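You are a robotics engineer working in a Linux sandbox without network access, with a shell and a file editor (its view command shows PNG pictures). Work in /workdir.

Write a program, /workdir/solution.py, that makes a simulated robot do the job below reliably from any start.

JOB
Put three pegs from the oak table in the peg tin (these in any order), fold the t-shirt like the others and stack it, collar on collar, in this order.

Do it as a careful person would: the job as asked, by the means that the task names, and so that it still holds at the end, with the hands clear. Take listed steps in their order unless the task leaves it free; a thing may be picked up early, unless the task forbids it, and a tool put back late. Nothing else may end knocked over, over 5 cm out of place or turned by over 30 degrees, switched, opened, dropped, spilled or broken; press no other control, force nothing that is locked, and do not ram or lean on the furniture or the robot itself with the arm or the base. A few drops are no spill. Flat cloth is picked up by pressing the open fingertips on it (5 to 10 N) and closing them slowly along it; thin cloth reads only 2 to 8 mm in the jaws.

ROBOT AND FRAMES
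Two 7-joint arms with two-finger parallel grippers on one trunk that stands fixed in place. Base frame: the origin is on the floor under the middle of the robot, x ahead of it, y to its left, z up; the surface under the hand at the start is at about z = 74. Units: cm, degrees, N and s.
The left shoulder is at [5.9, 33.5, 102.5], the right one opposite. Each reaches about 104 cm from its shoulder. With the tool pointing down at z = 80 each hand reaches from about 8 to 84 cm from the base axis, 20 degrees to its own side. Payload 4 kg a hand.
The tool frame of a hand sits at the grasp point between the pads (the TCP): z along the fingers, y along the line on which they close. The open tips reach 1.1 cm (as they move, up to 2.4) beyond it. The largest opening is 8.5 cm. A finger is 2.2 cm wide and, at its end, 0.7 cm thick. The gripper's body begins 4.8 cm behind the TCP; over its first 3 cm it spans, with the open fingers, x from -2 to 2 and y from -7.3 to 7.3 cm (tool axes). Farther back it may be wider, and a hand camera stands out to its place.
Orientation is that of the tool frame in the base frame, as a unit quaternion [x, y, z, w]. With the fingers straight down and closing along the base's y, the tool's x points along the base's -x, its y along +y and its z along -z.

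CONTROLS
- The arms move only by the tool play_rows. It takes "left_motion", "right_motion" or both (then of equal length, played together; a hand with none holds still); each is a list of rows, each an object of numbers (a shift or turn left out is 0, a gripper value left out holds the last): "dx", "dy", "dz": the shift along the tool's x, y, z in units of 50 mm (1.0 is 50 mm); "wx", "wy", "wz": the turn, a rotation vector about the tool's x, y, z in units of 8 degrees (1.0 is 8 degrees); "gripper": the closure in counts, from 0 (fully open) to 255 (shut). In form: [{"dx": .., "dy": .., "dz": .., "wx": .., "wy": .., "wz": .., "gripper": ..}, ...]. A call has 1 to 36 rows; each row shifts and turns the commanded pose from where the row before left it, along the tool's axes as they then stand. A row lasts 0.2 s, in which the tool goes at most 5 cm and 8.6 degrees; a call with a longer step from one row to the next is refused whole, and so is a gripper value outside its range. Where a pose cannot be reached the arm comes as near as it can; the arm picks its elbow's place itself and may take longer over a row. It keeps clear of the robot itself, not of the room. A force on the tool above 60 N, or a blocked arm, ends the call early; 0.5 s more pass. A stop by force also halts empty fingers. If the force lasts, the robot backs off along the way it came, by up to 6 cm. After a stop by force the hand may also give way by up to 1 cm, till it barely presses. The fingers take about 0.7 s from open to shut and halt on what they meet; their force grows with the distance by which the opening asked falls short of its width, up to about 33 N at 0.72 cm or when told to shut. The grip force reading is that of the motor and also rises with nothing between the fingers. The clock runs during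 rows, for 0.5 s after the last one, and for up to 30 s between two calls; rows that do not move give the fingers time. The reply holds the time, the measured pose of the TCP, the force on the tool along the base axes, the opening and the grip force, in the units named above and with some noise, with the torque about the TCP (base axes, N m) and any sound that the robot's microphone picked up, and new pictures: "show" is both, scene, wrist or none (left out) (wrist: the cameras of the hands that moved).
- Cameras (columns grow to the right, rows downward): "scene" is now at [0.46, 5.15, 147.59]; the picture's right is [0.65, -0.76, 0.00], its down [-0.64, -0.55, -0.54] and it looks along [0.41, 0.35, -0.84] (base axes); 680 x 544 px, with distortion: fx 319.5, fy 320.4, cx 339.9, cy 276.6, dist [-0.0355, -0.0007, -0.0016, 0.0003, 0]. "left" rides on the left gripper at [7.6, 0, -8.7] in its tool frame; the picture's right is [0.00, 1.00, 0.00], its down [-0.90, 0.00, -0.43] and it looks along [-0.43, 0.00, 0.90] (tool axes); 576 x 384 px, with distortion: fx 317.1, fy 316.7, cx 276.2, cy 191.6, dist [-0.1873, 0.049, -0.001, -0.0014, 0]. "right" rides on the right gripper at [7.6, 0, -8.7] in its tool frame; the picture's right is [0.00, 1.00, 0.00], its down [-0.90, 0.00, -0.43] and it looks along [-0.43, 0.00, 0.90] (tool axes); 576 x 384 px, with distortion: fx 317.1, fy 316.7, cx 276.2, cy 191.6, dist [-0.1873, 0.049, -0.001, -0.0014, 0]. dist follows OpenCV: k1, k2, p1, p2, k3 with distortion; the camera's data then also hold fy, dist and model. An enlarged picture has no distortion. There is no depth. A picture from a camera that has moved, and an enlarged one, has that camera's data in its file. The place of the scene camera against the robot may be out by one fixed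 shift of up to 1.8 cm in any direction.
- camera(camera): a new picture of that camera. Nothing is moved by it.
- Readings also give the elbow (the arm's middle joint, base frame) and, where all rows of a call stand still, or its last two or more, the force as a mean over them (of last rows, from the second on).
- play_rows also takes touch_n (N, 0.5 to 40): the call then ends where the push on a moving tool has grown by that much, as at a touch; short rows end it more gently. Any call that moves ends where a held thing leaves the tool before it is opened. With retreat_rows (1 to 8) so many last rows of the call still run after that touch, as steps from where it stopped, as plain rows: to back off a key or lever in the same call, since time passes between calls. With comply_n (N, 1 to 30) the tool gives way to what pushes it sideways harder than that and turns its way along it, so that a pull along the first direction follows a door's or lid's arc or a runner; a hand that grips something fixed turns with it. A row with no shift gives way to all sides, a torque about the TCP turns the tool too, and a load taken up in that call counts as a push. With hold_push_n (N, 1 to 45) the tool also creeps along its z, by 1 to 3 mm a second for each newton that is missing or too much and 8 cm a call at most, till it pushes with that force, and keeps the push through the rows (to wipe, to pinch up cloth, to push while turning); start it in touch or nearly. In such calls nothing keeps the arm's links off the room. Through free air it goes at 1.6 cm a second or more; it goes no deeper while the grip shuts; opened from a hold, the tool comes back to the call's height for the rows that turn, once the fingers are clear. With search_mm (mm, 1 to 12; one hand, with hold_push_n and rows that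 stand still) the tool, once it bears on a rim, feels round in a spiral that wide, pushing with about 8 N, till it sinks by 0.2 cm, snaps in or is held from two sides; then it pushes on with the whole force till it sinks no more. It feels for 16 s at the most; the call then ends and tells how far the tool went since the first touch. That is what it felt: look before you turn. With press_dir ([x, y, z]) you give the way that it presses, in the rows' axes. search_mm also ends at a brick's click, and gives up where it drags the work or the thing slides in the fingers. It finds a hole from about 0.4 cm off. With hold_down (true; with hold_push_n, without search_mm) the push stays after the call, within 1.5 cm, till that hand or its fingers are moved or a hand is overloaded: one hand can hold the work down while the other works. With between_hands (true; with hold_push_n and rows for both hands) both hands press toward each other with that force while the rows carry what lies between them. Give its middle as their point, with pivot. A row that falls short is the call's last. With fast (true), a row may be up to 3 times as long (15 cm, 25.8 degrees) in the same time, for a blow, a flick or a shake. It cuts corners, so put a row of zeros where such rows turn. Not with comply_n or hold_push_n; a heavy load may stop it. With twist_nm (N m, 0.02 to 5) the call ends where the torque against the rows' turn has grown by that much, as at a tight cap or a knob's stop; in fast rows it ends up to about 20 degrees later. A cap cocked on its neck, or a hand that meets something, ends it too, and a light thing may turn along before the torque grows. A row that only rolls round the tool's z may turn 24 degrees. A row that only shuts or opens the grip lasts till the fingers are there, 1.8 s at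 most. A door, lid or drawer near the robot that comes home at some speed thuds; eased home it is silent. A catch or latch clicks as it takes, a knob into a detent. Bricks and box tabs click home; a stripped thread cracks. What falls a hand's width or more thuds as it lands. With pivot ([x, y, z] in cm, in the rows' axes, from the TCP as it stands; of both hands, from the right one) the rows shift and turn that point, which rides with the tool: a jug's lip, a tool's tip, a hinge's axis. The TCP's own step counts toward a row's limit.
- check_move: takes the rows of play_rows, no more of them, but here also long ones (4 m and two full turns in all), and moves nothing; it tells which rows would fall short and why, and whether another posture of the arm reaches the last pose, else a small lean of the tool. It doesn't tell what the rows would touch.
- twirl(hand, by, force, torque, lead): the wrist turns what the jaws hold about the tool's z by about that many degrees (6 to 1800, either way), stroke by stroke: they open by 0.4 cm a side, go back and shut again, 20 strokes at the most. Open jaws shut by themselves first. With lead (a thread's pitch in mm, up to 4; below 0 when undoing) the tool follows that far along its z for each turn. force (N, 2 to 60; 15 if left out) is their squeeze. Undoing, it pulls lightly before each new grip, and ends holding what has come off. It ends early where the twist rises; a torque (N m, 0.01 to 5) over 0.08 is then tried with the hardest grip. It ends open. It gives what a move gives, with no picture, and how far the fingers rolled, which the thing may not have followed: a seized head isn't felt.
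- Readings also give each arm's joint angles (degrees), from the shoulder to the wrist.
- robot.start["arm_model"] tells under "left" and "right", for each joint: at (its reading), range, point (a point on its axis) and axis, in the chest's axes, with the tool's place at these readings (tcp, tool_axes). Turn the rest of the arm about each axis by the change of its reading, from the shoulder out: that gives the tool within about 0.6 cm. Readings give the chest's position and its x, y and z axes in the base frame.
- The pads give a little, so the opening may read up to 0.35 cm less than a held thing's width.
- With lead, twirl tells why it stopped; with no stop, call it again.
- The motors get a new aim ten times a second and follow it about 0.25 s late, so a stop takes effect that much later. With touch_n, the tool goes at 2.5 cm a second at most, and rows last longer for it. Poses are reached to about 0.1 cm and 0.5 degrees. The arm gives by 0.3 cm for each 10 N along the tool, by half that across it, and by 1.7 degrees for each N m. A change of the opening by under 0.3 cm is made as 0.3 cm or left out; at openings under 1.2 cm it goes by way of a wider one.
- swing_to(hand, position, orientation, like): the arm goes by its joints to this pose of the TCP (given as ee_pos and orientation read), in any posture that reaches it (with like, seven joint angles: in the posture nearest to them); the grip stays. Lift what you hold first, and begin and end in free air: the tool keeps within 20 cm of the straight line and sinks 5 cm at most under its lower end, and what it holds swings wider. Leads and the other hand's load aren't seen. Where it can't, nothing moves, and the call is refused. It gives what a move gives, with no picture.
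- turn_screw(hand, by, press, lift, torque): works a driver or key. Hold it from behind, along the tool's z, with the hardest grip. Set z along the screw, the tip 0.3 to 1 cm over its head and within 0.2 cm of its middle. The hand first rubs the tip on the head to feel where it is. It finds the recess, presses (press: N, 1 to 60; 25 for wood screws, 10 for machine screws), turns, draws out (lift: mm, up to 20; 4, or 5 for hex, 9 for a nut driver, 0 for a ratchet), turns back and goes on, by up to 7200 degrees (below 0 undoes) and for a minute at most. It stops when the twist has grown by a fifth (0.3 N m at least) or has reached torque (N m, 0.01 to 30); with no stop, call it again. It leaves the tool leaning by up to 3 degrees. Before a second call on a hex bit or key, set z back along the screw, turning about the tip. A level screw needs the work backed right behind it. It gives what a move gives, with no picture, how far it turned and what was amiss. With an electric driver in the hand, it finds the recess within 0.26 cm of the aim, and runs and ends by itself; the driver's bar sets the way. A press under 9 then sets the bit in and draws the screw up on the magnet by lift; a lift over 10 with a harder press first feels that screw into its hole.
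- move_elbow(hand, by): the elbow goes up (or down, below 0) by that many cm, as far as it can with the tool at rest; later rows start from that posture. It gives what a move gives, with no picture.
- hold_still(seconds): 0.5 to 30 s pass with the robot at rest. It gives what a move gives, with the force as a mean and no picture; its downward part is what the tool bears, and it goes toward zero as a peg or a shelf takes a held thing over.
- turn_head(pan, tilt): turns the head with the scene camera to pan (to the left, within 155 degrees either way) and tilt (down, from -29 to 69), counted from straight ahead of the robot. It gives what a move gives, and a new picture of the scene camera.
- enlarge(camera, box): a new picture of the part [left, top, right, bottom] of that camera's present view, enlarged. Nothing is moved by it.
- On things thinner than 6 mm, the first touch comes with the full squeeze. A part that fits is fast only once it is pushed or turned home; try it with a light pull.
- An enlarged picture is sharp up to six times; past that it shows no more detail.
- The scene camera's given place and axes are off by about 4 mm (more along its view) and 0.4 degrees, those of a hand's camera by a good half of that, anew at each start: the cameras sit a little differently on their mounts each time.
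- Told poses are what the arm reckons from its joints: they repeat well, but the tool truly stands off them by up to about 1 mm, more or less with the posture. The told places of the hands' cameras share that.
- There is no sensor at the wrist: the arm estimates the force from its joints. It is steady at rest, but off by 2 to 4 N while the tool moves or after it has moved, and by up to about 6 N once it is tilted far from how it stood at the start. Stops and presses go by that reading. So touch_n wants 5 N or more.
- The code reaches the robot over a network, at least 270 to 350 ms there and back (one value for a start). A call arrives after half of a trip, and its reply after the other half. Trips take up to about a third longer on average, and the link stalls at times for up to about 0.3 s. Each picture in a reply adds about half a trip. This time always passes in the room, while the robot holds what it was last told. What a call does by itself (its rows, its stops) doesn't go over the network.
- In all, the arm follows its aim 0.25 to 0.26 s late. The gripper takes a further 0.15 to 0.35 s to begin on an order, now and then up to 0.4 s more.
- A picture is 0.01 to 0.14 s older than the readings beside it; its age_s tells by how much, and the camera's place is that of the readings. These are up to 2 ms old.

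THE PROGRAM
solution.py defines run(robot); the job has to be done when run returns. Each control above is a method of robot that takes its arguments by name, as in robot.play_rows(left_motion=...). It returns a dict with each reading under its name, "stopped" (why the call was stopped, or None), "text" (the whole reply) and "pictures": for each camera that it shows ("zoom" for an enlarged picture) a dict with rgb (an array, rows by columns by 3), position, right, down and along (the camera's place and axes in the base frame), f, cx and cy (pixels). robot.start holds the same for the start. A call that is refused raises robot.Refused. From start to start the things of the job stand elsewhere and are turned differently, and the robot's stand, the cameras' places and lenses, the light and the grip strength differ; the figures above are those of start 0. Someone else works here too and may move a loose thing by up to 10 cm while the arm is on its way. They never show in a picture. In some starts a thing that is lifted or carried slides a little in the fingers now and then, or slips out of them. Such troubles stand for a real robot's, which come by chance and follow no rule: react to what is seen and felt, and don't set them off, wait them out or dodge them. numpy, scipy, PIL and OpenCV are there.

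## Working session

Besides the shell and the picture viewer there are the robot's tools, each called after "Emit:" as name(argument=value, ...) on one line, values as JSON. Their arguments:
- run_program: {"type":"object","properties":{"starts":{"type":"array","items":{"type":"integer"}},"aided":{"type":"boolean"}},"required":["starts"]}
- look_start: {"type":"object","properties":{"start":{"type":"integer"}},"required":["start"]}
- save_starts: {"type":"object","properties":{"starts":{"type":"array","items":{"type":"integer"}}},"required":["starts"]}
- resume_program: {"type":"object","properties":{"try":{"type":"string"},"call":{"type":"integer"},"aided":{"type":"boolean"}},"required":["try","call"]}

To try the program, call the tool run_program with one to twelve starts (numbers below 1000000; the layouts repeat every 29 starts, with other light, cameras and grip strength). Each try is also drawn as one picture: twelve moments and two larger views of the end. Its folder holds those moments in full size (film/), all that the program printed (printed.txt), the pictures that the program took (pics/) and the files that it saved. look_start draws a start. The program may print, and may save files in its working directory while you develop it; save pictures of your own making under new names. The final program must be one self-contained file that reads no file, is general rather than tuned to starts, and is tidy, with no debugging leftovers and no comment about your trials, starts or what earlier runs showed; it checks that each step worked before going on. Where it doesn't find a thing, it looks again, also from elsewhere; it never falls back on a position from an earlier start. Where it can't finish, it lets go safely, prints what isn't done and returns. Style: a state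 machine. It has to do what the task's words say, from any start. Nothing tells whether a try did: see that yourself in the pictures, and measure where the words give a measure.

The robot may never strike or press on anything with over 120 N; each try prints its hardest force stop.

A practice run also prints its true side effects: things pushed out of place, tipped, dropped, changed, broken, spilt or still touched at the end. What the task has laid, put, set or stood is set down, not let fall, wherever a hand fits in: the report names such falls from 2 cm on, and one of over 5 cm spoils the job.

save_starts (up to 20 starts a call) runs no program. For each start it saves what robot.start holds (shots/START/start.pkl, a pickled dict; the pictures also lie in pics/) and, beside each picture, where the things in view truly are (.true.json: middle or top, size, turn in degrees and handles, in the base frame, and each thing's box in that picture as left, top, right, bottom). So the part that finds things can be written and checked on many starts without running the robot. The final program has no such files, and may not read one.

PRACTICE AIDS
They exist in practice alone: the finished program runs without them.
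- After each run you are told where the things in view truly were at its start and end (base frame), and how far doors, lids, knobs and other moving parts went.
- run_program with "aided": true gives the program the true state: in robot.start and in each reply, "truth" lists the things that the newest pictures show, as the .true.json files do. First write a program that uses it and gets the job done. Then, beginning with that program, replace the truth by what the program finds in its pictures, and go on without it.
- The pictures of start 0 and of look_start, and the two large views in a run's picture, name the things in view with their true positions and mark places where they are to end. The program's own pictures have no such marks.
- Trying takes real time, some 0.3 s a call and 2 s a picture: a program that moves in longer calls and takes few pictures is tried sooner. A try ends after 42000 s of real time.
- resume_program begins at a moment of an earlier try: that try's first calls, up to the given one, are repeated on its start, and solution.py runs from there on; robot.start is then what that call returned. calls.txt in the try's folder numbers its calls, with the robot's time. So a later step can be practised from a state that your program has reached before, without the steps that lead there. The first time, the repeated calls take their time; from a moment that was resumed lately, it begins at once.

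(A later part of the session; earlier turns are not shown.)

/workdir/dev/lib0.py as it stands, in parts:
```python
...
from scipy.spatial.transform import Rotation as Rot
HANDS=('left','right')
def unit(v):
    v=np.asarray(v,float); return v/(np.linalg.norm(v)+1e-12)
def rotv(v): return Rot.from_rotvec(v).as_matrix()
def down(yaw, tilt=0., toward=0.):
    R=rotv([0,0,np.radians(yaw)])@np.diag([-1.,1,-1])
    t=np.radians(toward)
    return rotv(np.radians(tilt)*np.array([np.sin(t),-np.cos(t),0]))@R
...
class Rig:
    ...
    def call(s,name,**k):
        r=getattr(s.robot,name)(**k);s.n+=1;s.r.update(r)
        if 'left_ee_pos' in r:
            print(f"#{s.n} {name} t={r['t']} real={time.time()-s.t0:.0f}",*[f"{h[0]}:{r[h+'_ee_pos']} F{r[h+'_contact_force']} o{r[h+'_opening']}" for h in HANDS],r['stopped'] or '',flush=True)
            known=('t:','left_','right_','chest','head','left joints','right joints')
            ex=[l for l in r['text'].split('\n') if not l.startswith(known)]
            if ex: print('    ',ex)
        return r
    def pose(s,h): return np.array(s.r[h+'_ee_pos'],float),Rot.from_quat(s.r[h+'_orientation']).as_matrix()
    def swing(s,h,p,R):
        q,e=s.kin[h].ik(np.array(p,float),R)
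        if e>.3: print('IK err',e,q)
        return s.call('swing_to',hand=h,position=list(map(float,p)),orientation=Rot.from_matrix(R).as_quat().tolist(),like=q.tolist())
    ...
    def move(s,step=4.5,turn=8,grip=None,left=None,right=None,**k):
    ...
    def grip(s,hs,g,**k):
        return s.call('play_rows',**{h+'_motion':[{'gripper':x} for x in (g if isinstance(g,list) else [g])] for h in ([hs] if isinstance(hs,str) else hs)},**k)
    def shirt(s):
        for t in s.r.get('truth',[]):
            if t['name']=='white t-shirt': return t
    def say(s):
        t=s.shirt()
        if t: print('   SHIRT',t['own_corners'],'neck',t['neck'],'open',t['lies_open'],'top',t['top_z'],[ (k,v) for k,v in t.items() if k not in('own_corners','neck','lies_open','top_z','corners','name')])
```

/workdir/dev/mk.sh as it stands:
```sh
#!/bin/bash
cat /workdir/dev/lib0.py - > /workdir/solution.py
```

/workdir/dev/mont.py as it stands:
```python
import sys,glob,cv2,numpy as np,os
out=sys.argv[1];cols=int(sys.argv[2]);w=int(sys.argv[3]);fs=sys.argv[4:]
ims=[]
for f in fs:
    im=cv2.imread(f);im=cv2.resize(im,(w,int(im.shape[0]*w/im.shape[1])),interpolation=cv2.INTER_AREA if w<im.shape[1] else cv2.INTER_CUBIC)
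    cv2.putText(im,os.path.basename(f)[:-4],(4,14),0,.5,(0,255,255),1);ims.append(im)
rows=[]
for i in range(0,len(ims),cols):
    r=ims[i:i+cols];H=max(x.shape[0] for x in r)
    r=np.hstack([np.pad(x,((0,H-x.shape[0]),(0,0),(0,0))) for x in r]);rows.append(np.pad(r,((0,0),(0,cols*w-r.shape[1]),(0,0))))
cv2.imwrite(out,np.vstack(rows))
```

```bash
cd /workdir; ls runs/004_start20/pics runs/004_start20; python3 dev/mont.py tmp/a.png 3 640 $(ls runs/004_start20/pics/*.png | tail -9)
```

```text
runs/004_start20:
calls.txt
film
film.png
pics
printed.txt
solution.py

runs/004_start20/pics:
000_left.json
000_left.png
000_right.json
000_right.png
000_scene.json
000_scene.png
004_left.json
004_left.png
004_scene.json
004_scene.png
005_left.json
005_left.png
005_scene.json
005_scene.png
006_scene.json
006_scene.png
007_scene.json
007_scene.png
008_scene.json
008_scene.png
009_scene.json
009_scene.png
010_right.json
010_right.png
```

View /workdir/tmp/a.png

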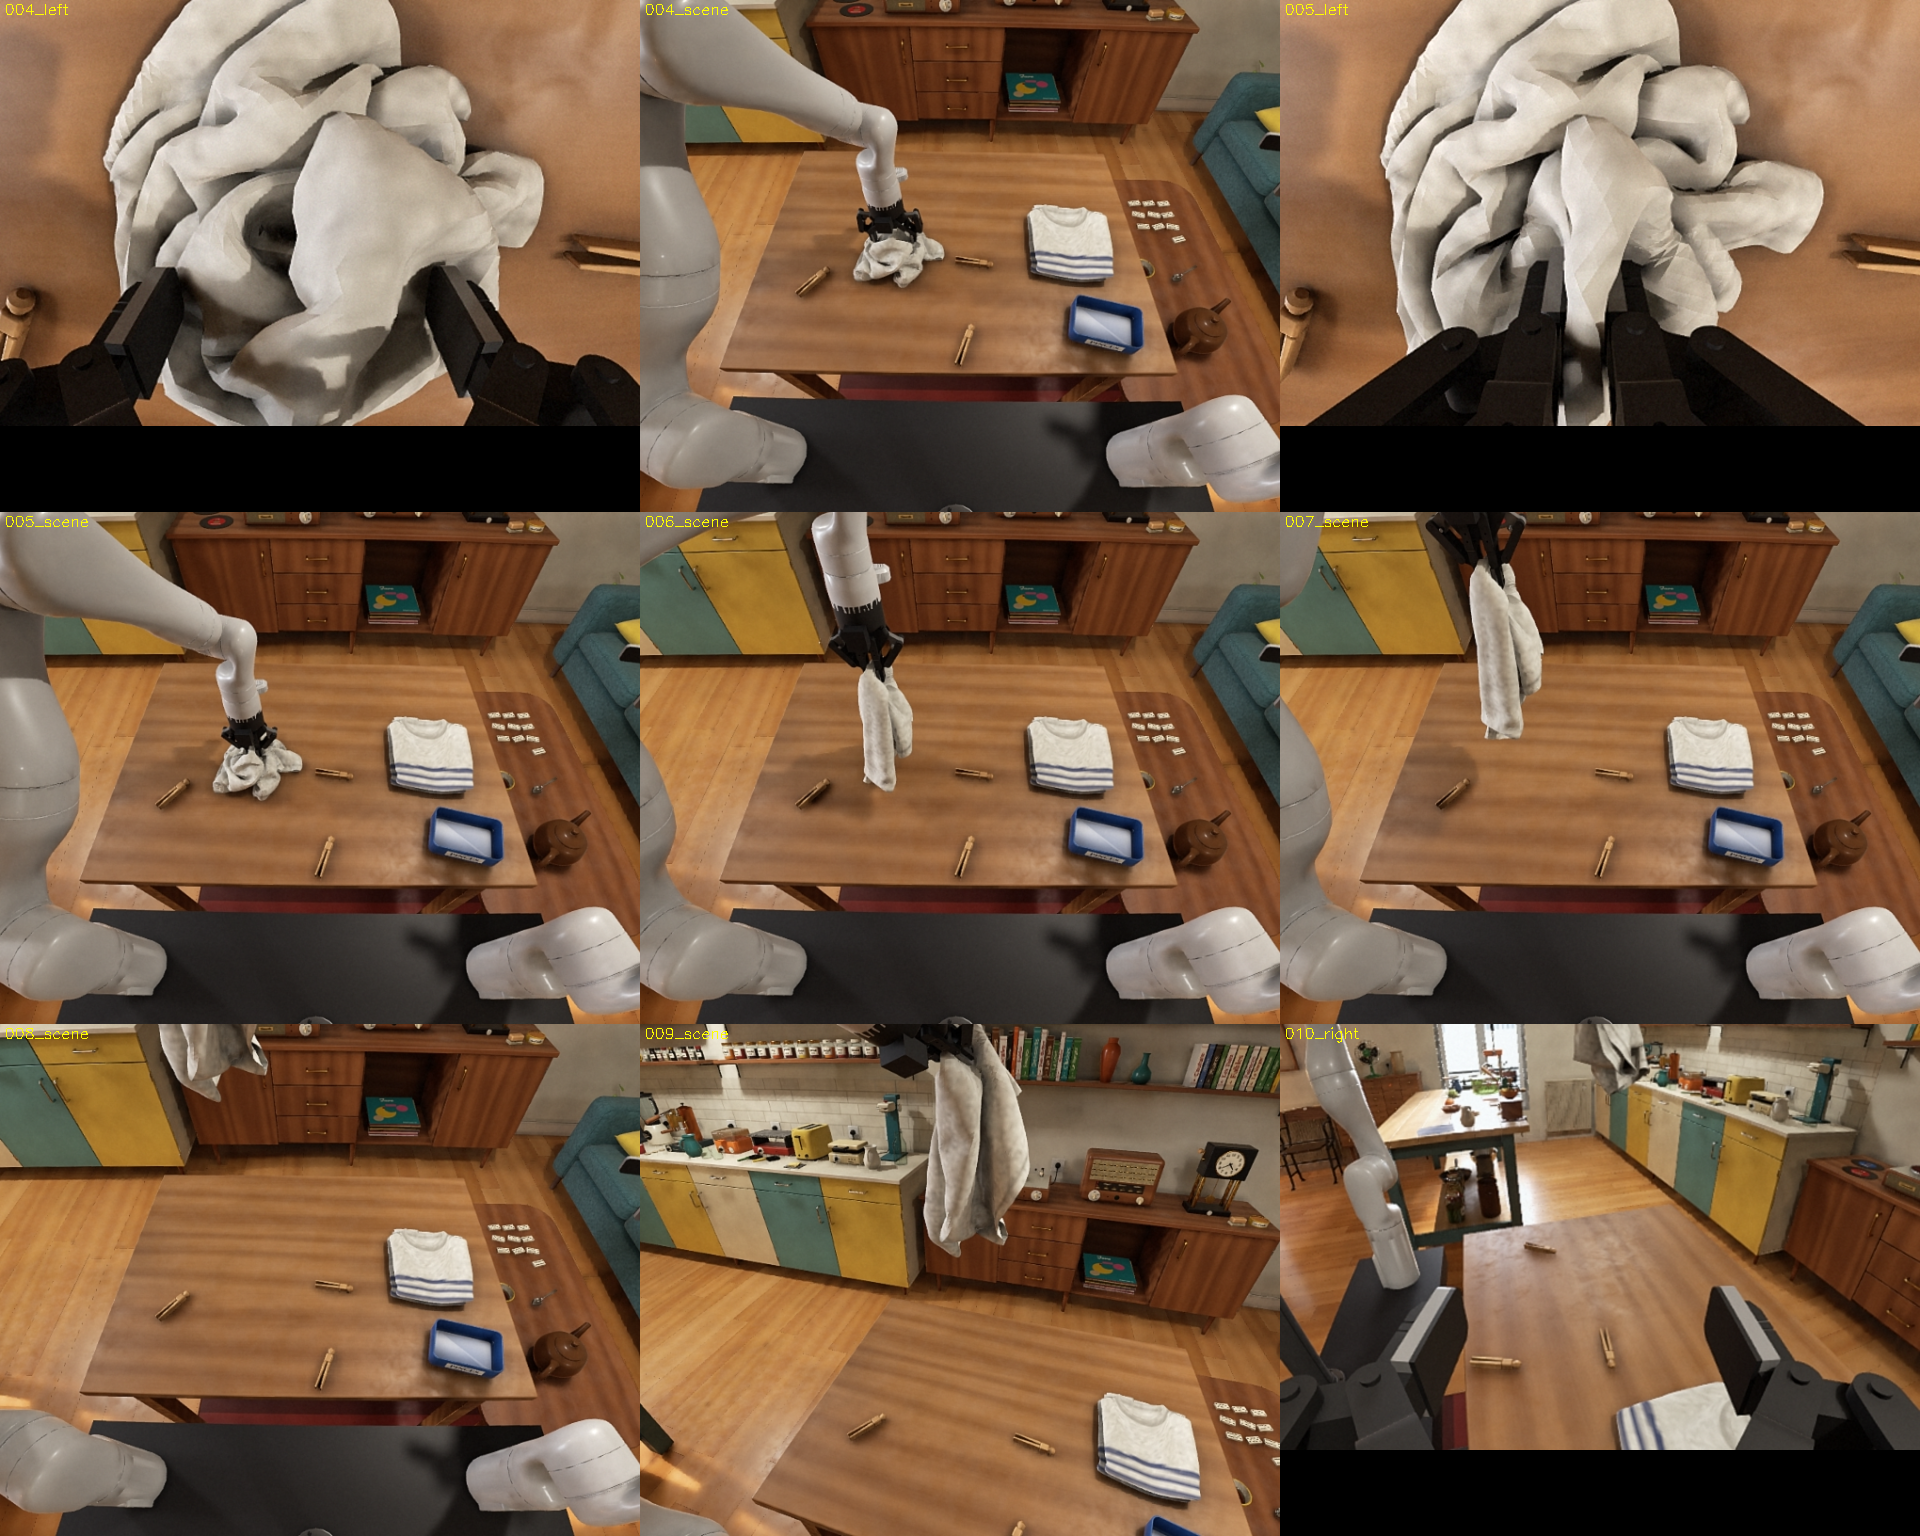

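Emit:
run_program(starts=[0,1,2,3,5,6,9,18,22,23,24,26], aided=true)

```text
start 0: the program ran to its end; ended at 20 s after 4 calls; force stops 0; side effects: none; picture: runs/005_start0/film.png
truly, at the start (base frame, cm): peg middle [63.9, 52.8, 74.8], turned -8.0 degrees; dolly tin top [30.6, 2.0, 74.4], turned -85.0 degrees; peg middle [39.4, 29.0, 74.8], turned 79.0 degrees; peg middle [30.6, 27.2, 74.8], turned 119.0 degrees; white t-shirt middle [50.5, 38.8, 77.3], its own corners (two of the hem, then the upper outer ends) [[47.5, 39.7, 77.3], [50.2, 35.4, 74.1], [53.0, 44.8, 74.1], [55.0, 27.5, 74.1]], the middle of its top edge [55.6, 36.7, 74.1], 18% lying open; peg tin middle [30.6, 2.0, 76.2], turned -85.0 degrees; folded white t-shirt middle [53.3, 4.1, 77.1], turned -91.0 degrees; folded white t-shirt middle [54.2, 4.3, 75.0], turned -94.0 degrees
truly, at the end (base frame, cm): peg middle [63.9, 52.8, 74.8], turned -8.0 degrees; dolly tin top [30.6, 2.0, 74.4], turned -85.0 degrees; peg middle [39.4, 29.0, 74.8], turned 79.0 degrees; peg middle [30.6, 27.2, 74.8], turned 119.0 degrees; white t-shirt middle [50.5, 38.8, 77.3], its own corners (two of the hem, then the upper outer ends) [[47.5, 39.7, 77.3], [50.2, 35.4, 74.1], [53.0, 44.8, 74.1], [55.0, 27.5, 74.1]], the middle of its top edge [55.6, 36.7, 74.1], 18% lying open
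WALL0 1798736893.9566994
#1 swing_to t=8.2 real=15 l:[15.31, 68.24, 111.99] F[1.8, -0.1, -1.2] o8.51 r:[37.13, 5.75, 109.45] F[-0.1, -0.7, -0.5] o8.51 
#2 swing_to t=15.8 real=38 l:[15.32, 68.24, 112.0] F[0.8, -0.1, -1.5] o8.51 r:[15.29, -68.31, 112.01] F[-1.5, 1.2, -0.9] o8.51 
#3 turn_head t=17.7 real=45 l:[15.32, 68.24, 112.0] F[0.8, -0.1, -1.5] o8.51 r:[15.31, -68.3, 112.0] F[-1.5, 1.2, -0.8] o8.51 
#4 turn_head t=19.5 real=50 l:[15.32, 68.24, 112.0] F[0.8, -0.1, -1.5] o8.51 r:[15.31, -68.3, 112.0] F[-1.5, 1.2, -0.7] o8.51 
WALL1 1798736943.9576073

start 1: the program ran to its end; ended at 20 s after 4 calls; force stops 0; side effects: none; picture: runs/005_start1/film.png
truly, at the start (base frame, cm): peg middle [41.2, 20.7, 74.8], turned 158.0 degrees; dolly tin top [40.9, -53.2, 74.4], turned 109.0 degrees; peg middle [36.6, -6.3, 74.8], turned 41.0 degrees; peg middle [77.8, -23.9, 74.8], turned 144.0 degrees; white t-shirt middle [60.1, -0.7, 77.3], its own corners (two of the hem, then the upper outer ends) [[57.3, 0.7, 77.3], [59.2, -4.0, 74.1], [63.6, 4.8, 74.1], [62.5, -12.6, 74.1]], the middle of its top edge [64.8, -3.7, 74.1], 18% lying open; peg tin middle [40.9, -53.2, 76.2], turned 109.0 degrees; folded white t-shirt middle [64.3, -52.7, 77.1], turned -87.0 degrees; folded white t-shirt middle [65.4, -52.1, 75.0], turned -89.0 degrees
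truly, at the end (base frame, cm): peg middle [41.2, 20.7, 74.8], turned 158.0 degrees; dolly tin top [40.9, -53.2, 74.4], turned 109.0 degrees; peg middle [36.6, -6.3, 74.8], turned 41.0 degrees; peg middle [77.8, -23.9, 74.8], turned 144.0 degrees; white t-shirt middle [60.1, -0.7, 77.3], its own corners (two of the hem, then the upper outer ends) [[57.3, 0.7, 77.3], [59.2, -4.0, 74.1], [63.6, 4.8, 74.1], [62.5, -12.6, 74.1]], the middle of its top edge [64.8, -3.7, 74.1], 18% lying open
WALL0 1798736894.3835192
#1 swing_to t=7.8 real=22 l:[15.28, 68.28, 112.03] F[0.4, -0.4, -0.1] o8.53 r:[47.86, -40.62, 105.85] F[-0.7, -0.1, 0.2] o8.53 
#2 swing_to t=16.4 real=45 l:[15.32, 68.27, 112.02] F[0.1, -1.1, 0.3] o8.53 r:[15.3, -68.32, 112.0] F[-1.8, 0.3, 0.6] o8.53 
#3 turn_head t=17.9 real=51 l:[15.32, 68.27, 112.02] F[0.1, -1.1, 0.3] o8.53 r:[15.31, -68.31, 112.0] F[-1.8, 0.4, 0.6] o8.53 
#4 turn_head t=19.6 real=56 l:[15.32, 68.27, 112.02] F[0.1, -1.1, 0.3] o8.53 r:[15.31, -68.31, 112.01] F[-1.9, 0.3, 0.6] o8.53 
WALL1 1798736950.5544665

start 2: the program ran to its end; ended at 19 s after 4 calls; force stops 0; side effects: none; picture: runs/005_start2/film.png
truly, at the start (base frame, cm): peg middle [31.4, -27.2, 74.8], turned 61.0 degrees; dolly tin top [38.4, -56.4, 74.4], turned 85.0 degrees; peg middle [38.7, 6.3, 74.8], turned -65.0 degrees; peg middle [52.1, -31.5, 74.8], turned -160.0 degrees; white t-shirt middle [56.5, -12.3, 77.3], its own corners (two of the hem, then the upper outer ends) [[53.8, -10.7, 77.3], [55.4, -15.6, 74.1], [60.4, -7.1, 74.1], [58.2, -24.4, 74.1]], the middle of its top edge [61.0, -15.5, 74.1], 18% lying open; peg tin middle [38.4, -56.4, 76.2], turned 85.0 degrees; folded white t-shirt middle [60.8, -52.9, 77.1],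 turned -78.0 degrees; folded white t-shirt middle [61.9, -51.6, 75.0], turned -80.0 degrees
truly, at the end (base frame, cm): peg middle [31.4, -27.2, 74.8], turned 61.0 degrees; dolly tin top [38.4, -56.4, 74.4], turned 85.0 degrees; peg middle [38.7, 6.3, 74.8], turned -65.0 degrees; peg middle [52.1, -31.5, 74.8], turned -160.0 degrees; white t-shirt middle [56.5, -12.3, 77.3], its own corners (two of the hem, then the upper outer ends) [[53.8, -10.7, 77.3], [55.4, -15.6, 74.1], [60.4, -7.1, 74.1], [58.2, -24.4, 74.1]], the middle of its top edge [61.0, -15.5, 74.1], 18% lying open; peg tin middle [38.4, -56.4, 76.2], turned 85.0 degrees
WALL0 1798736894.501675
#1 swing_to t=7.5 real=17 l:[15.31, 68.28, 112.02] F[1.2, 0.1, 0.3] o8.52 r:[44.34, -63.77, 100.72] F[0.4, 0.8, -1.2] o8.52 
#2 swing_to t=15.1 real=33 l:[15.32, 68.26, 111.99] F[-0.3, -0.3, 1.3] o8.52 r:[15.3, -68.22, 112.03] F[-0.3, -0.2, -0.2] o8.52 
#3 turn_head t=16.7 real=38 l:[15.32, 68.27, 111.99] F[-0.3, -0.1, 1.2] o8.52 r:[15.31, -68.23, 112.02] F[-0.4, -0.2, -0.2] o8.52 
#4 turn_head t=18.4 real=44 l:[15.32, 68.26, 111.98] F[-0.3, -0.1, 1.3] o8.52 r:[15.31, -68.23, 112.02] F[-0.3, -0.2, -0.1] o8.52 
WALL1 1798736938.315742

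start 3: the program ran to its end; ended at 19 s after 4 calls; force stops 0; side effects: none; picture: runs/005_start3/film.png
truly, at the start (base frame, cm): peg middle [60.3, 50.3, 74.8], turned 80.0 degrees; dolly tin top [45.0, -13.9, 74.4], turned 97.0 degrees; peg middle [57.2, 11.6, 74.8], turned -29.0 degrees; peg middle [36.1, 19.3, 74.8], turned -11.0 degrees; white t-shirt middle [55.5, 33.8, 77.3], its own corners (two of the hem, then the upper outer ends) [[52.5, 34.8, 77.3], [55.1, 30.4, 74.1], [58.0, 39.9, 74.1], [60.0, 22.5, 74.1]], the middle of its top edge [60.6, 31.7, 74.1], 18% lying open; peg tin middle [45.0, -13.9, 76.2], turned 97.0 degrees; folded white t-shirt middle [68.9, -10.1, 77.1], turned -81.0 degrees; folded white t-shirt middle [70.0, -8.9, 75.0], turned -84.0 degrees
truly, at the end (base frame, cm): peg middle [60.3, 50.3, 74.8], turned 80.0 degrees; dolly tin top [45.0, -13.9, 74.4], turned 97.0 degrees; peg middle [57.2, 11.6, 74.8], turned -29.0 degrees; peg middle [36.1, 19.3, 74.8], turned -11.0 degrees; white t-shirt middle [55.5, 33.8, 77.3], its own corners (two of the hem, then the upper outer ends) [[52.5, 34.8, 77.3], [55.1, 30.4, 74.1], [58.0, 39.9, 74.1], [60.0, 22.5, 74.1]], the middle of its top edge [60.6, 31.7, 74.1], 18% lying open
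WALL0 1798736893.9293509
#1 swing_to t=7.9 real=16 l:[15.35, 68.27, 112.02] F[-0.3, -0.9, -0.3] o8.52 r:[37.57, -1.81, 101.46] F[0.4, 0.6, 0.4] o8.52 
#2 swing_to t=15.7 real=33 l:[15.35, 68.28, 112.0] F[-0.3, -0.6, -0.7] o8.52 r:[15.31, -68.28, 112.01] F[1.1, 1.4, -1.3] o8.52 
#3 turn_head t=17.2 real=38 l:[15.35, 68.28, 112.0] F[-0.3, -0.7, -0.7] o8.52 r:[15.33, -68.28, 111.99] F[1.1, 1.5, -1.2] o8.52 
#4 turn_head t=18.9 real=43 l:[15.35, 68.28, 112.0] F[-0.4, -0.7, -0.7] o8.52 r:[15.33, -68.28, 111.99] F[1.0, 1.4, -1.2] o8.52 
WALL1 1798736936.7811754

start 5: the program ran to its end; ended at 19 s after 4 calls; force stops 0; side effects: none; picture: runs/005_start5/film.png
truly, at the start (base frame, cm): peg middle [66.5, 24.8, 74.8], turned 165.0 degrees; dolly tin top [35.5, 1.0, 74.4], turned -88.0 degrees; peg middle [38.9, 33.4, 74.8], turned 112.0 degrees; peg middle [29.4, 48.8, 74.8], turned -95.0 degrees; white t-shirt middle [50.5, 38.8, 77.3], its own corners (two of the hem, then the upper outer ends) [[47.5, 39.8, 77.3], [50.1, 35.4, 74.1], [53.0, 44.9, 74.1], [55.0, 27.5, 74.1]], the middle of its top edge [55.6, 36.7, 74.1], 18% lying open; peg tin middle [35.5, 1.0, 76.2], turned -88.0 degrees; folded white t-shirt middle [66.1, 1.9, 77.1], turned -109.0 degrees; folded white t-shirt middle [67.1, 2.0, 75.0], turned -112.0 degrees
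truly, at the end (base frame, cm): peg middle [66.5, 24.8, 74.8], turned 165.0 degrees; dolly tin top [35.5, 1.0, 74.4], turned -88.0 degrees; peg middle [38.9, 33.4, 74.8], turned 112.0 degrees; peg middle [29.4, 48.8, 74.8], turned -95.0 degrees; white t-shirt middle [50.5, 38.8, 77.3], its own corners (two of the hem, then the upper outer ends) [[47.5, 39.8, 77.3], [50.1, 35.4, 74.1], [53.0, 44.9, 74.1], [55.0, 27.5, 74.1]], the middle of its top edge [55.6, 36.7, 74.1], 18% lying open
WALL0 1798736828.2530477
#1 swing_to t=7.8 real=21 l:[15.29, 68.26, 111.99] F[0.6, -0.8, 0.9] o8.53 r:[37.12, 6.27, 98.33] F[1.9, 0.4, 1.7] o8.53 
#2 swing_to t=15.3 real=42 l:[15.31, 68.26, 111.98] F[-0.1, -0.6, 0.8] o8.53 r:[15.31, -68.26, 112.01] F[0.9, 1.2, 0.3] o8.53 
#3 turn_head t=16.9 real=49 l:[15.31, 68.26, 111.98] F[-0.1, -0.7, 0.9] o8.53 r:[15.3, -68.26, 112.01] F[0.8, 1.0, 0.2] o8.53 
#4 turn_head t=18.6 real=55 l:[15.31, 68.26, 111.98] F[-0.1, -0.7, 0.9] o8.53 r:[15.3, -68.26, 112.01] F[0.9, 1.1, 0.3] o8.53 
WALL1 1798736883.27915

start 6: the program ran to its end; ended at 19 s after 4 calls; force stops 0; side effects: none; picture: runs/005_start6/film.png
truly, at the start (base frame, cm): peg middle [67.9, 11.5, 74.8], turned 82.0 degrees; dolly tin top [40.1, 14.0, 74.4], turned 94.0 degrees; peg middle [51.2, 44.5, 74.8], turned 175.0 degrees; peg middle [79.2, 25.7, 74.8], turned -20.0 degrees; white t-shirt middle [60.5, 28.8, 77.3], its own corners (two of the hem, then the upper outer ends) [[57.5, 29.8, 77.3], [60.1, 25.4, 74.1], [63.0, 34.9, 74.1], [65.0, 17.5, 74.1]], the middle of its top edge [65.6, 26.7, 74.1], 18% lying open; peg tin middle [40.1, 14.0, 76.2], turned 94.0 degrees; folded white t-shirt middle [61.3, -13.2, 77.1], turned -61.0 degrees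; folded white t-shirt middle [61.9, -12.4, 75.0], turned -64.0 degrees
truly, at the end (base frame, cm): peg middle [67.9, 11.5, 74.8], turned 82.0 degrees; dolly tin top [40.1, 14.0, 74.4], turned 94.0 degrees; peg middle [51.2, 44.5, 74.8], turned 175.0 degrees; peg middle [79.2, 25.7, 74.8], turned -20.0 degrees; white t-shirt middle [60.5, 28.8, 77.3], its own corners (two of the hem, then the upper outer ends) [[57.5, 29.8, 77.3], [60.1, 25.4, 74.1], [63.0, 34.9, 74.1], [65.0, 17.5, 74.1]], the middle of its top edge [65.6, 26.7, 74.1], 18% lying open
WALL0 1798736827.183692
#1 swing_to t=8.0 real=20 l:[15.32, 68.26, 111.98] F[2.4, 1.5, -0.4] o8.51 r:[37.62, -1.41, 104.34] F[0.1, -0.5, 0.2] o8.51 
#2 swing_to t=15.8 real=42 l:[15.34, 68.25, 111.98] F[1.7, 1.6, -0.3] o8.51 r:[15.25, -68.27, 111.99] F[0.2, 1.1, 0.4] o8.51 
#3 turn_head t=17.4 real=48 l:[15.34, 68.25, 111.97] F[1.6, 1.6, -0.3] o8.51 r:[15.27, -68.26, 111.98] F[0.1, 0.9, 0.5] o8.51 
#4 turn_head t=19.1 real=54 l:[15.34, 68.25, 111.97] F[1.6, 1.6, -0.3] o8.51 r:[15.27, -68.26, 111.98] F[0.0, 0.9, 0.7] o8.51 
WALL1 1798736880.920415

start 9: the program ran to its end; ended at 19 s after 4 calls; force stops 0; side effects: none; picture: runs/005_start9/film.png
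truly, at the start (base frame, cm): peg middle [39.5, -18.8, 74.8], turned -175.0 degrees; dolly tin top [65.4, -25.3, 74.4], turned 167.0 degrees; peg middle [27.5, -23.4, 74.8], turned -39.0 degrees; peg middle [61.8, 20.3, 74.8], turned -114.0 degrees; white t-shirt middle [54.2, 0.9, 77.3], its own corners (two of the hem, then the upper outer ends) [[51.1, 1.6, 77.3], [54.1, -2.6, 74.1], [56.2, 7.1, 74.1], [59.5, -10.1, 74.1]], the middle of its top edge [59.4, -0.8, 74.1], 18% lying open; peg tin middle [65.4, -25.3, 76.2], turned 167.0 degrees; folded white t-shirt middle [58.7, -46.0, 77.1], turned -94.0 degrees; folded white t-shirt middle [59.6, -46.1, 75.0], turned -97.0 degrees
truly, at the end (base frame, cm): peg middle [39.5, -18.8, 74.8], turned -175.0 degrees; dolly tin top [65.4, -25.3, 74.4], turned 167.0 degrees; peg middle [27.5, -23.4, 74.8], turned -39.0 degrees; peg middle [61.8, 20.3, 74.8], turned -114.0 degrees; white t-shirt middle [54.2, 0.9, 77.3], its own corners (two of the hem, then the upper outer ends) [[51.1, 1.6, 77.3], [54.1, -2.6, 74.1], [56.2, 7.1, 74.1], [59.5, -10.1, 74.1]], the middle of its top edge [59.4, -0.8, 74.1], 18% lying open
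WALL0 1798736831.4638116
#1 swing_to t=7.8 real=21 l:[15.31, 68.31, 112.04] F[1.2, 1.2, -0.8] o8.51 r:[46.74, -27.76, 101.49] F[0.4, 0.1, -0.4] o8.51 
#2 swing_to t=15.6 real=42 l:[15.35, 68.3, 112.02] F[-0.1, -0.1, 0.2] o8.51 r:[15.27, -68.27, 111.95] F[0.8, -0.5, -1.1] o8.51 
#3 turn_head t=17.1 real=47 l:[15.35, 68.3, 112.02] F[-0.4, -0.1, 0.1] o8.51 r:[15.3, -68.28, 111.95] F[0.9, -0.4, -1.0] o8.51 
#4 turn_head t=18.7 real=52 l:[15.35, 68.31, 112.02] F[-0.4, 0.1, 0.0] o8.51 r:[15.3, -68.28, 111.95] F[0.8, -0.4, -1.0] o8.51 
WALL1 1798736883.594035

start 18: the program ran to its end; ended at 22 s after 4 calls; force stops 0; side effects: none; picture: runs/005_start18/film.png
truly, at the start (base frame, cm): peg middle [75.1, 17.8, 74.8], turned 36.0 degrees; dolly tin top [74.8, 41.7, 74.4], turned 57.0 degrees; peg middle [86.8, -8.1, 74.8], turned -170.0 degrees; peg middle [55.6, -21.2, 74.8], turned -130.0 degrees; white t-shirt middle [64.3, -6.8, 77.3], its own corners (two of the hem, then the upper outer ends) [[67.2, -8.1, 77.3], [65.0, -3.4, 74.1], [61.1, -12.5, 74.1], [61.2, 5.0, 74.1]], the middle of its top edge [59.4, -4.1, 74.1], 18% lying open; folded white t-shirt middle [47.7, 35.6, 77.1], turned 115.0 degrees; folded white t-shirt middle [47.0, 34.7, 75.0], turned 112.0 degrees
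truly, at the end (base frame, cm): peg middle [75.1, 17.8, 74.8], turned 36.0 degrees; dolly tin top [74.8, 41.7, 74.4], turned 57.0 degrees; peg middle [86.8, -8.1, 74.8], turned -170.0 degrees; peg middle [55.6, -21.2, 74.8], turned -130.0 degrees; white t-shirt middle [64.3, -6.8, 77.3], its own corners (two of the hem, then the upper outer ends) [[67.2, -8.1, 77.3], [65.0, -3.4, 74.1], [61.1, -12.5, 74.1], [61.2, 5.0, 74.1]], the middle of its top edge [59.4, -4.1, 74.1], 18% lying open
WALL0 1798736896.0230603
#1 swing_to t=10.3 real=20 l:[15.29, 68.32, 111.99] F[-0.4, 1.1, -0.9] o8.53 r:[50.54, -19.77, 102.19] F[-0.3, -3.0, 1.2] o8.53 
#2 swing_to t=18.4 real=37 l:[15.29, 68.28, 112.01] F[-1.3, 0.5, -1.6] o8.53 r:[15.29, -68.29, 111.95] F[0.4, -0.9, 0.0] o8.53 
#3 turn_head t=19.9 real=44 l:[15.29, 68.28, 112.01] F[-1.2, 0.4, -1.5] o8.53 r:[15.32, -68.29, 111.95] F[0.5, -0.9, 0.1] o8.53 
#4 turn_head t=21.5 real=50 l:[15.29, 68.28, 112.01] F[-1.3, 0.3, -1.7] o8.53 r:[15.32, -68.29, 111.95] F[0.5, -0.9, 0.0] o8.53 
WALL1 1798736945.9267514

start 22: the program ran to its end; ended at 20 s after 4 calls; force stops 0; side effects: none; picture: runs/005_start22/film.png
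truly, at the start (base frame, cm): peg middle [74.2, 40.0, 74.8], turned 150.0 degrees; dolly tin top [49.7, 0.3, 74.4], turned 14.0 degrees; peg middle [42.6, 17.0, 74.8], turned -120.0 degrees; peg middle [73.9, 0.4, 74.8], turned 34.0 degrees; white t-shirt middle [65.1, 23.2, 77.3], its own corners (two of the hem, then the upper outer ends) [[62.0, 22.8, 77.3], [66.2, 19.9, 74.1], [65.0, 29.7, 74.1], [73.8, 14.7, 74.1]], the middle of its top edge [70.6, 23.4, 74.1], 18% lying open; peg tin middle [49.7, 0.3, 76.2], turned 14.0 degrees; folded white t-shirt middle [63.8, -27.1, 77.1], turned -93.0 degrees; folded white t-shirt middle [64.7, -27.1, 75.0], turned -96.0 degrees
truly, at the end (base frame, cm): peg middle [74.2, 40.0, 74.8], turned 150.0 degrees; dolly tin top [49.7, 0.3, 74.4], turned 14.0 degrees; peg middle [42.6, 17.0, 74.8], turned -120.0 degrees; peg middle [73.9, 0.4, 74.8], turned 34.0 degrees; white t-shirt middle [65.1, 23.2, 77.3], its own corners (two of the hem, then the upper outer ends) [[62.0, 22.8, 77.3], [66.2, 19.9, 74.1], [65.0, 29.7, 74.1], [73.8, 14.7, 74.1]], the middle of its top edge [70.6, 23.4, 74.1], 18% lying open
WALL0 1798736832.206701
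#1 swing_to t=8.2 real=22 l:[15.28, 68.25, 111.97] F[1.7, -0.2, 0.4] o8.53 r:[44.74, -10.61, 110.56] F[-1.2, 1.3, 0.7] o8.53 
#2 swing_to t=16.4 real=42 l:[15.31, 68.26, 111.97] F[1.5, -0.2, 0.5] o8.53 r:[15.27, -68.32, 111.99] F[2.2, 0.1, 0.2] o8.53 
#3 turn_head t=17.9 real=48 l:[15.31, 68.26, 111.97] F[1.4, -0.2, 0.4] o8.53 r:[15.3, -68.31, 111.98] F[2.2, 0.2, 0.3] o8.53 
#4 turn_head t=19.4 real=52 l:[15.31, 68.26, 111.97] F[1.4, -0.1, 0.2] o8.53 r:[15.3, -68.31, 111.98] F[2.3, 0.2, 0.3] o8.53 
WALL1 1798736884.6394875

start 23: the program ran to its end; ended at 20 s after 4 calls; force stops 0; side effects: none; picture: runs/005_start23/film.png
truly, at the start (base frame, cm): peg middle [63.9, 59.3, 74.8], turned -116.0 degrees; dolly tin top [55.9, 16.2, 74.4], turned 101.0 degrees; peg middle [75.0, 11.8, 74.8], turned -28.0 degrees; peg middle [46.9, 35.3, 74.8], turned -153.0 degrees; white t-shirt middle [66.0, 36.3, 77.3], its own corners (two of the hem, then the upper outer ends) [[63.3, 37.9, 77.3], [64.9, 33.0, 74.1], [69.9, 41.5, 74.1], [67.7, 24.2, 74.1]], the middle of its top edge [70.5, 33.1, 74.1], 19% lying open
truly, at the end (base frame, cm): peg middle [63.9, 59.3, 74.8], turned -116.0 degrees; dolly tin top [55.9, 16.2, 74.4], turned 101.0 degrees; peg middle [75.0, 11.8, 74.8], turned -28.0 degrees; peg middle [46.9, 35.3, 74.8], turned -153.0 degrees; white t-shirt middle [66.0, 36.3, 77.3], its own corners (two of the hem, then the upper outer ends) [[63.3, 37.9, 77.3], [64.9, 33.0, 74.1], [69.9, 41.5, 74.1], [67.7, 24.2, 74.1]], the middle of its top edge [70.5, 33.1, 74.1], 19% lying open
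WALL0 1798736831.1115515
#1 swing_to t=7.9 real=22 l:[15.31, 68.24, 112.06] F[-0.5, 2.1, -0.8] o8.51 r:[51.64, -46.27, 104.35] F[1.9, 0.2, 1.9] o8.51 
#2 swing_to t=16.1 real=43 l:[15.32, 68.27, 112.03] F[-0.2, 0.6, -0.7] o8.51 r:[15.33, -68.26, 111.99] F[1.7, -0.9, 0.1] o8.51 
#3 turn_head t=17.7 real=49 l:[15.32, 68.27, 112.03] F[-0.3, 0.7, -0.7] o8.51 r:[15.34, -68.26, 111.98] F[1.7, -0.8, 0.2] o8.51 
#4 turn_head t=19.4 real=55 l:[15.32, 68.27, 112.03] F[-0.1, 0.6, -0.7] o8.51 r:[15.34, -68.26, 111.98] F[1.6, -0.6, 0.1] o8.51 
WALL1 1798736886.5692017

start 24: the program ran to its end; ended at 20 s after 4 calls; force stops 0; side effects: none; picture: runs/005_start24/film.png
truly, at the start (base frame, cm): peg middle [29.5, -21.5, 74.8], turned 113.0 degrees; dolly tin top [42.7, -10.5, 74.4], turned 50.0 degrees; peg middle [27.1, -0.5, 74.8], turned -5.0 degrees; peg middle [36.3, 21.5, 74.8], turned -59.0 degrees; white t-shirt middle [52.8, 15.9, 77.3], its own corners (two of the hem, then the upper outer ends) [[49.6, 16.2, 77.3], [53.1, 12.5, 74.1], [54.1, 22.3, 74.1], [59.4, 5.7, 74.1]], the middle of its top edge [58.2, 14.9, 74.1], 18% lying open; peg tin middle [42.7, -10.5, 76.2], turned 50.0 degrees; folded white t-shirt middle [48.6, -36.8, 77.1], turned -79.0 degrees; folded white t-shirt middle [49.7, -35.5, 75.0], turned -82.0 degrees
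truly, at the end (base frame, cm): peg middle [29.5, -21.5, 74.8], turned 113.0 degrees; dolly tin top [42.7, -10.5, 74.4], turned 50.0 degrees; peg middle [27.1, -0.5, 74.8], turned -5.0 degrees; peg middle [36.3, 21.5, 74.8], turned -59.0 degrees; white t-shirt middle [52.8, 15.9, 77.3], its own corners (two of the hem, then the upper outer ends) [[49.6, 16.2, 77.3], [53.1, 12.5, 74.1], [54.1, 22.3, 74.1], [59.4, 5.7, 74.1]], the middle of its top edge [58.2, 14.9, 74.1], 18% lying open
WALL0 1798736893.9191108
#1 swing_to t=8.5 real=17 l:[15.31, 68.29, 112.03] F[-0.9, 1.5, -0.7] o8.52 r:[42.1, -18.4, 108.83] F[-3.8, 1.1, -3.1] o8.52 
#2 swing_to t=16.9 real=34 l:[15.33, 68.28, 112.01] F[-1.4, 1.5, -0.7] o8.52 r:[15.32, -68.26, 111.96] F[-2.1, 0.0, -2.6] o8.52 
#3 turn_head t=18.2 real=39 l:[15.33, 68.28, 112.01] F[-1.3, 1.6, -0.8] o8.52 r:[15.33, -68.26, 111.96] F[-2.0, 0.0, -2.6] o8.52 
#4 turn_head t=19.7 real=44 l:[15.33, 68.28, 112.01] F[-1.3, 1.5, -1.1] o8.52 r:[15.33, -68.26, 111.97] F[-2.0, 0.0, -2.7] o8.52 
WALL1 1798736937.448283

start 26: the program ran to its end; ended at 19 s after 4 calls; force stops 0; side effects: none; picture: runs/005_start26/film.png
truly, at the start (base frame, cm): peg middle [57.6, 54.3, 74.8], turned -27.0 degrees; dolly tin top [32.8, 4.9, 74.4], turned 103.0 degrees; peg middle [47.8, 22.8, 74.8], turned 20.0 degrees; peg middle [38.0, 33.3, 74.8], turned -62.0 degrees; white t-shirt middle [46.9, 42.1, 77.3], its own corners (two of the hem, then the upper outer ends) [[44.1, 43.4, 77.3], [46.1, 38.7, 74.1], [50.3, 47.7, 74.1], [49.7, 30.3, 74.1]], the middle of its top edge [51.7, 39.3, 74.1], 18% lying open; peg tin middle [32.8, 4.9, 76.2], turned 103.0 degrees; folded white t-shirt middle [54.9, -4.3, 77.1], turned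 -96.0 degrees; folded white t-shirt middle [55.9, -4.5, 75.0], turned -98.0 degrees
truly, at the end (base frame, cm): peg middle [57.6, 54.3, 74.8], turned -27.0 degrees; dolly tin top [32.8, 4.9, 74.4], turned 103.0 degrees; peg middle [47.8, 22.8, 74.8], turned 20.0 degrees; peg middle [38.0, 33.3, 74.8], turned -62.0 degrees; white t-shirt middle [46.9, 42.1, 77.3], its own corners (two of the hem, then the upper outer ends) [[44.1, 43.4, 77.3], [46.1, 38.7, 74.1], [50.3, 47.7, 74.1], [49.7, 30.3, 74.1]], the middle of its top edge [51.7, 39.3, 74.1], 18% lying open
WALL0 1798736829.3400087
#1 swing_to t=7.9 real=21 l:[15.33, 68.3, 112.0] F[0.9, 0.8, 0.8] o8.51 r:[37.3, 4.9, 98.34] F[-0.3, 1.4, 0.2] o8.51 
#2 swing_to t=15.4 real=44 l:[15.32, 68.29, 112.0] F[1.0, -0.2, 0.5] o8.51 r:[15.31, -68.27, 112.03] F[0.0, 0.4, 0.5] o8.51 
#3 turn_head t=17.1 real=50 l:[15.32, 68.28, 112.0] F[1.1, -0.1, 0.5] o8.51 r:[15.34, -68.27, 112.0] F[0.0, 0.3, 0.5] o8.51 
#4 turn_head t=18.9 real=56 l:[15.32, 68.28, 112.01] F[1.0, -0.2, 0.5] o8.51 r:[15.34, -68.27, 112.0] F[0.0, 0.3, 0.5] o8.51 
WALL1 1798736885.649884
```

```bash
cd /workdir; python3 - <<'EOF'
s=open('dev/lib0.py').read()
s=s.replace("HANDS=('left','right')","HANDS=('left','right')\nLOG=open('log.txt','w')\ndef log(*a,**k): print(*a,file=LOG,flush=True)")
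s=s.replace("            print(f\"#","            log(f\"#").replace("if ex: print(","if ex: log(").replace("if t: print(","if t: log(").replace("if e>.3: print(","if e>.3: log(")
s=s.replace("r=getattr(s.robot,name)(**k);s.n+=1;s.r.update(r)","r=getattr(s.robot,name)(**k);s.n+=1;s.r.update(r)\n        if r.get('pictures'): pickle.dump({a:b for a,b in s.r.items()},open(f'st{s.n:03d}.pkl','wb'))")
s+='''
SH={'left':np.array([6,33.5,102.5]),'right':np.array([6,-33.5,102.5])}
SG={'left':1,'right':-1}
def azim(h,p): return np.degrees(np.arctan2(p[1]-SH[h][1],p[0]-SH[h][0]))
def outw(h,p,tilt=0,az=None):
    az=azim(h,p) if az is None else az
    return down(az+180,tilt,az)
def wrap(a,m=360): return (a+m/2)%m-m/2
def yawfor(h,p,yaw): return azim(h,p)+180+wrap(yaw-azim(h,p),180)
def counts(w): return float(np.clip(255*(1-w/8.5)*0.89,0,255)) if w>0 else 255.
def parkpose(h):
    az=SG[h]*75
    return SH[h]+[36*np.cos(np.radians(az)),36*np.sin(np.radians(az)),9.5],down(az+180)
def V(*a): return np.array(a,float)
def aided_pegs(g):
    T=g.r['truth']; tin=[t for t in T if t['name']=='dolly tin'][0]
    pegs=[t for t in T if t['name']=='peg']
    for peg,off in zip(pegs,(-2.3,2.3,0)):
        p=V(*peg['centre'][:2],76.6); a=np.radians(tin['yaw']); q=V(*tin['top'][:2],77.3)+off*V(-np.sin(a),np.cos(a),0)
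        h=min(HANDS,key=lambda h:max(np.linalg.norm(p-SH[h]),np.linalg.norm(q-SH[h])))
        Rp=down(yawfor(h,p,peg['yaw'])); Rq=down(yawfor(h,q,tin['yaw']))
        o=g.pose(h)[0]; m=V(*p[:2],96)
        g.move(**{h:[(m,down(azim(h,m)+180)),(p+[0,0,10],Rp)]},grip=counts(4.5),show='wrist')
        g.move(**{h:(p,Rp)},step=3); g.grip(h,255)
        g.move(**{h:[(p+[0,0,16],Rp),(V(*(p+q)[:2]/2,93),down(azim(h,(p+q)/2)+180)),(q+[0,0,8],Rq)]},show='wrist')
        g.move(**{h:(q+[0,0,2.2],Rq)},step=3)
        g.move(**{h:(q-[0,0,.6],Rq)},step=.5,touch_n=6)
        g.grip(h,counts(2.5),show='wrist')
        g.move(**{h:[(q+[0,0,18],Rq),parkpose(h)]})
'''
open('dev/lib0.py','w').write(s)
EOF
dev/mk.sh <<'EOF'
OTHER={'left':'right','right':'left'}
def corner(g,i): return np.array(g.shirt()['own_corners'][i-1])
def ready(g,h,c,z=100):
    p=V(42,c[1]+SG[h]*34,z); return p,outw(h,p,65,az=azim(h,c))
def pinch(g,h,p,yaw,w=4.,show='wrist'):
    R=down(yawfor(h,p,yaw)); p=V(p[0],p[1],74)
    g.move(**{h:[(p+[0,0,14],R),(p+[0,0,3.2],R)]},grip=counts(w))
    g.move(**{h:(p+[0,0,1.5],R)},step=.5,touch_n=6,show=show)
    g.grip(h,list(np.linspace(counts(w),255,7)[1:])+[255,255],hold_push_n=7,show=show)
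def hoist(g,h,c,z):
    p=V(c[0],c[1],z); p0,R0=g.pose(h); way=[]
    if p0[2]<85: way.append((V(*p0[:2],100),R0))
    g.move(**{h:way+[(p,outw(h,p,80 if z>140 else 55))]}); g.say()
    g.call('turn_head',pan=float(np.degrees(np.arctan2(c[1],c[0]))),tilt=36); g.say()
def airgrab(g,h,i,up=2.):
    P=corner(g,i)+[0,0,up]; R=outw(h,P,72)
    g.move(**{h:(P-R[:,2]*16,R)},grip=0,show='wrist'); g.say()
    P=corner(g,i)+[0,0,up]
    g.move(**{h:(P+R[:,2]*.5,R)},step=4,show='wrist')
    g.grip(h,255,show='both'); g.say()
def letgo(g,h,c):
    g.grip(h,60); p,R=g.pose(h)
    g.move(**{h:[(p-R[:,2]*16,R),(V(35,c[1]+SG[h]*38,p[2]-10),R),ready(g,h,c)]},grip=0,show='scene'); g.say()
def stretch(g,c,d0,z=130):
    def at(d): return {h:(V(58,c[1]+SG[h]*d/2,z),down(180,60,0)) for h in HANDS}
    g.move(**at(d0),show='scene'); g.say(); d=d0
    f0=g.r['left_contact_force'][1]-g.r['right_contact_force'][1]
    for k in range(7):
        d+=4; g.move(**at(d),step=1,show='scene'); g.say()
        if f0-(g.r['left_contact_force'][1]-g.r['right_contact_force'][1])>9: break
    return d-3
def lay(g,c,d,L,x1=30,drag=8):
    W={h:[(V(x1+L+drag,c[1]+SG[h]*d/2,77+L),down(180,65,0)),(V(x1+L*.5+drag,c[1]+SG[h]*d/2,77+L*.5),down(180,35,0)),(V(x1+drag,c[1]+SG[h]*d/2,79),down(180,0,0)),(V(x1,c[1]+SG[h]*d/2,77.2),down(180,0,0))] for h in HANDS}
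    g.move(**W); g.call('turn_head',pan=10,tilt=55); g.say()
def leave(g,hs=HANDS):
    g.grip(hs,counts(4),show='wrist')
    g.move(**{h:[(g.pose(h)[0]+[0,0,15],None),parkpose(h)] for h in hs},show='scene'); g.say()
    for k in range(3): g.call('hold_still',seconds=1)
    g.call('enlarge',camera='scene',box=[130,110,490,398])
def lowest(g): return 1+int(np.argmin([p[2] for p in g.shirt()['own_corners']]))
def run(robot):
    g=Rig(robot); c0=np.array(g.shirt()['centre']); key={52.4:1,53.8:2,52.2:3,54.9:4,57.8:5,54.7:6}[c0[0]]
    for h in HANDS: g.swing(h,*parkpose(h))
    g.call('turn_head',pan=0,tilt=55)
    aided_pegs(g); c=V(55,c0[1],0); log('EXP',key)
    p4=corner(g,4); u=unit((p4-c0)*[1,1,0]); yaw=np.degrees(np.arctan2(u[1],u[0]))
    if key in(1,6):
        g.move(left=(V(*c0[:2],95),outw('left',c0)),right=ready(g,'right',c),grip=0)
        g.move(left=(V(*c0[:2],83.5),None)); g.grip('left',255)
        hoist(g,'left',c,132)
        airgrab(g,'right',3 if key==1 else 2); letgo(g,'left',c); hoist(g,'right',c,155)
        airgrab(g,'left',4 if key==1 else 1,up=1)
        d=stretch(g,c,46 if key==1 else 26); lay(g,c,d,48); leave(g)
        return
    g.move(left=ready(g,'left',c),right=(V(*p4[:2],95),outw('right',p4)),grip=0)
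    pinch(g,'right',p4-u*1.5,yaw); hoist(g,'right',c,155)
    if key==2:
        i=lowest(g); D=np.linalg.norm(corner(g,i)-corner(g,4)); airgrab(g,'left',i)
        d=stretch(g,c,D-12,125); lay(g,c,d,40); leave(g)
    if key==3:
        i=lowest(g); airgrab(g,'left',i); letgo(g,'right',c); hoist(g,'left',c,155)
        airgrab(g,'right',3-i if i<3 else 1,up=1); d=stretch(g,c,26); lay(g,c,d,48); leave(g)
    if key==4:
        airgrab(g,'left',3); d=stretch(g,c,46); lay(g,c,d,48); leave(g)
    if key==5:
        D=np.linalg.norm(corner(g,lowest(g))-corner(g,4))
        a=V(75,c[1]+20,76+D); b=V(30,c[1]-22,77.2)
        g.move(right=[(a,outw('right',a,85)),((a+b)/2,outw('right',(a+b)/2,45)),(b,outw('right',b))],left=parkpose('left')); g.call('turn_head',pan=10,tilt=55)
        leave(g,['right'])
        i=1+int(np.argmax([np.linalg.norm(corner(g,j)-corner(g,4)) for j in(1,2,3,4)])); p=corner(g,i); u=unit((p-g.shirt()['centre'])*[1,1,0])
        pinch(g,'left',p-u*2,np.degrees(np.arctan2(u[1],u[0]))); hoist(g,'left',c,155)
        a=V(70,c[1]-15,76+D); b=V(30,c[1]+28,77.2)
        g.move(left=[(a,outw('left',a,85)),((a+b)/2,outw('left',(a+b)/2,45)),(b,outw('left',b))]); g.call('turn_head',pan=10,tilt=55)
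        leave(g,['left'])
EOF
python3 -c "import ast;ast.parse(open('solution.py').read())"
```

```text
(no output)
```

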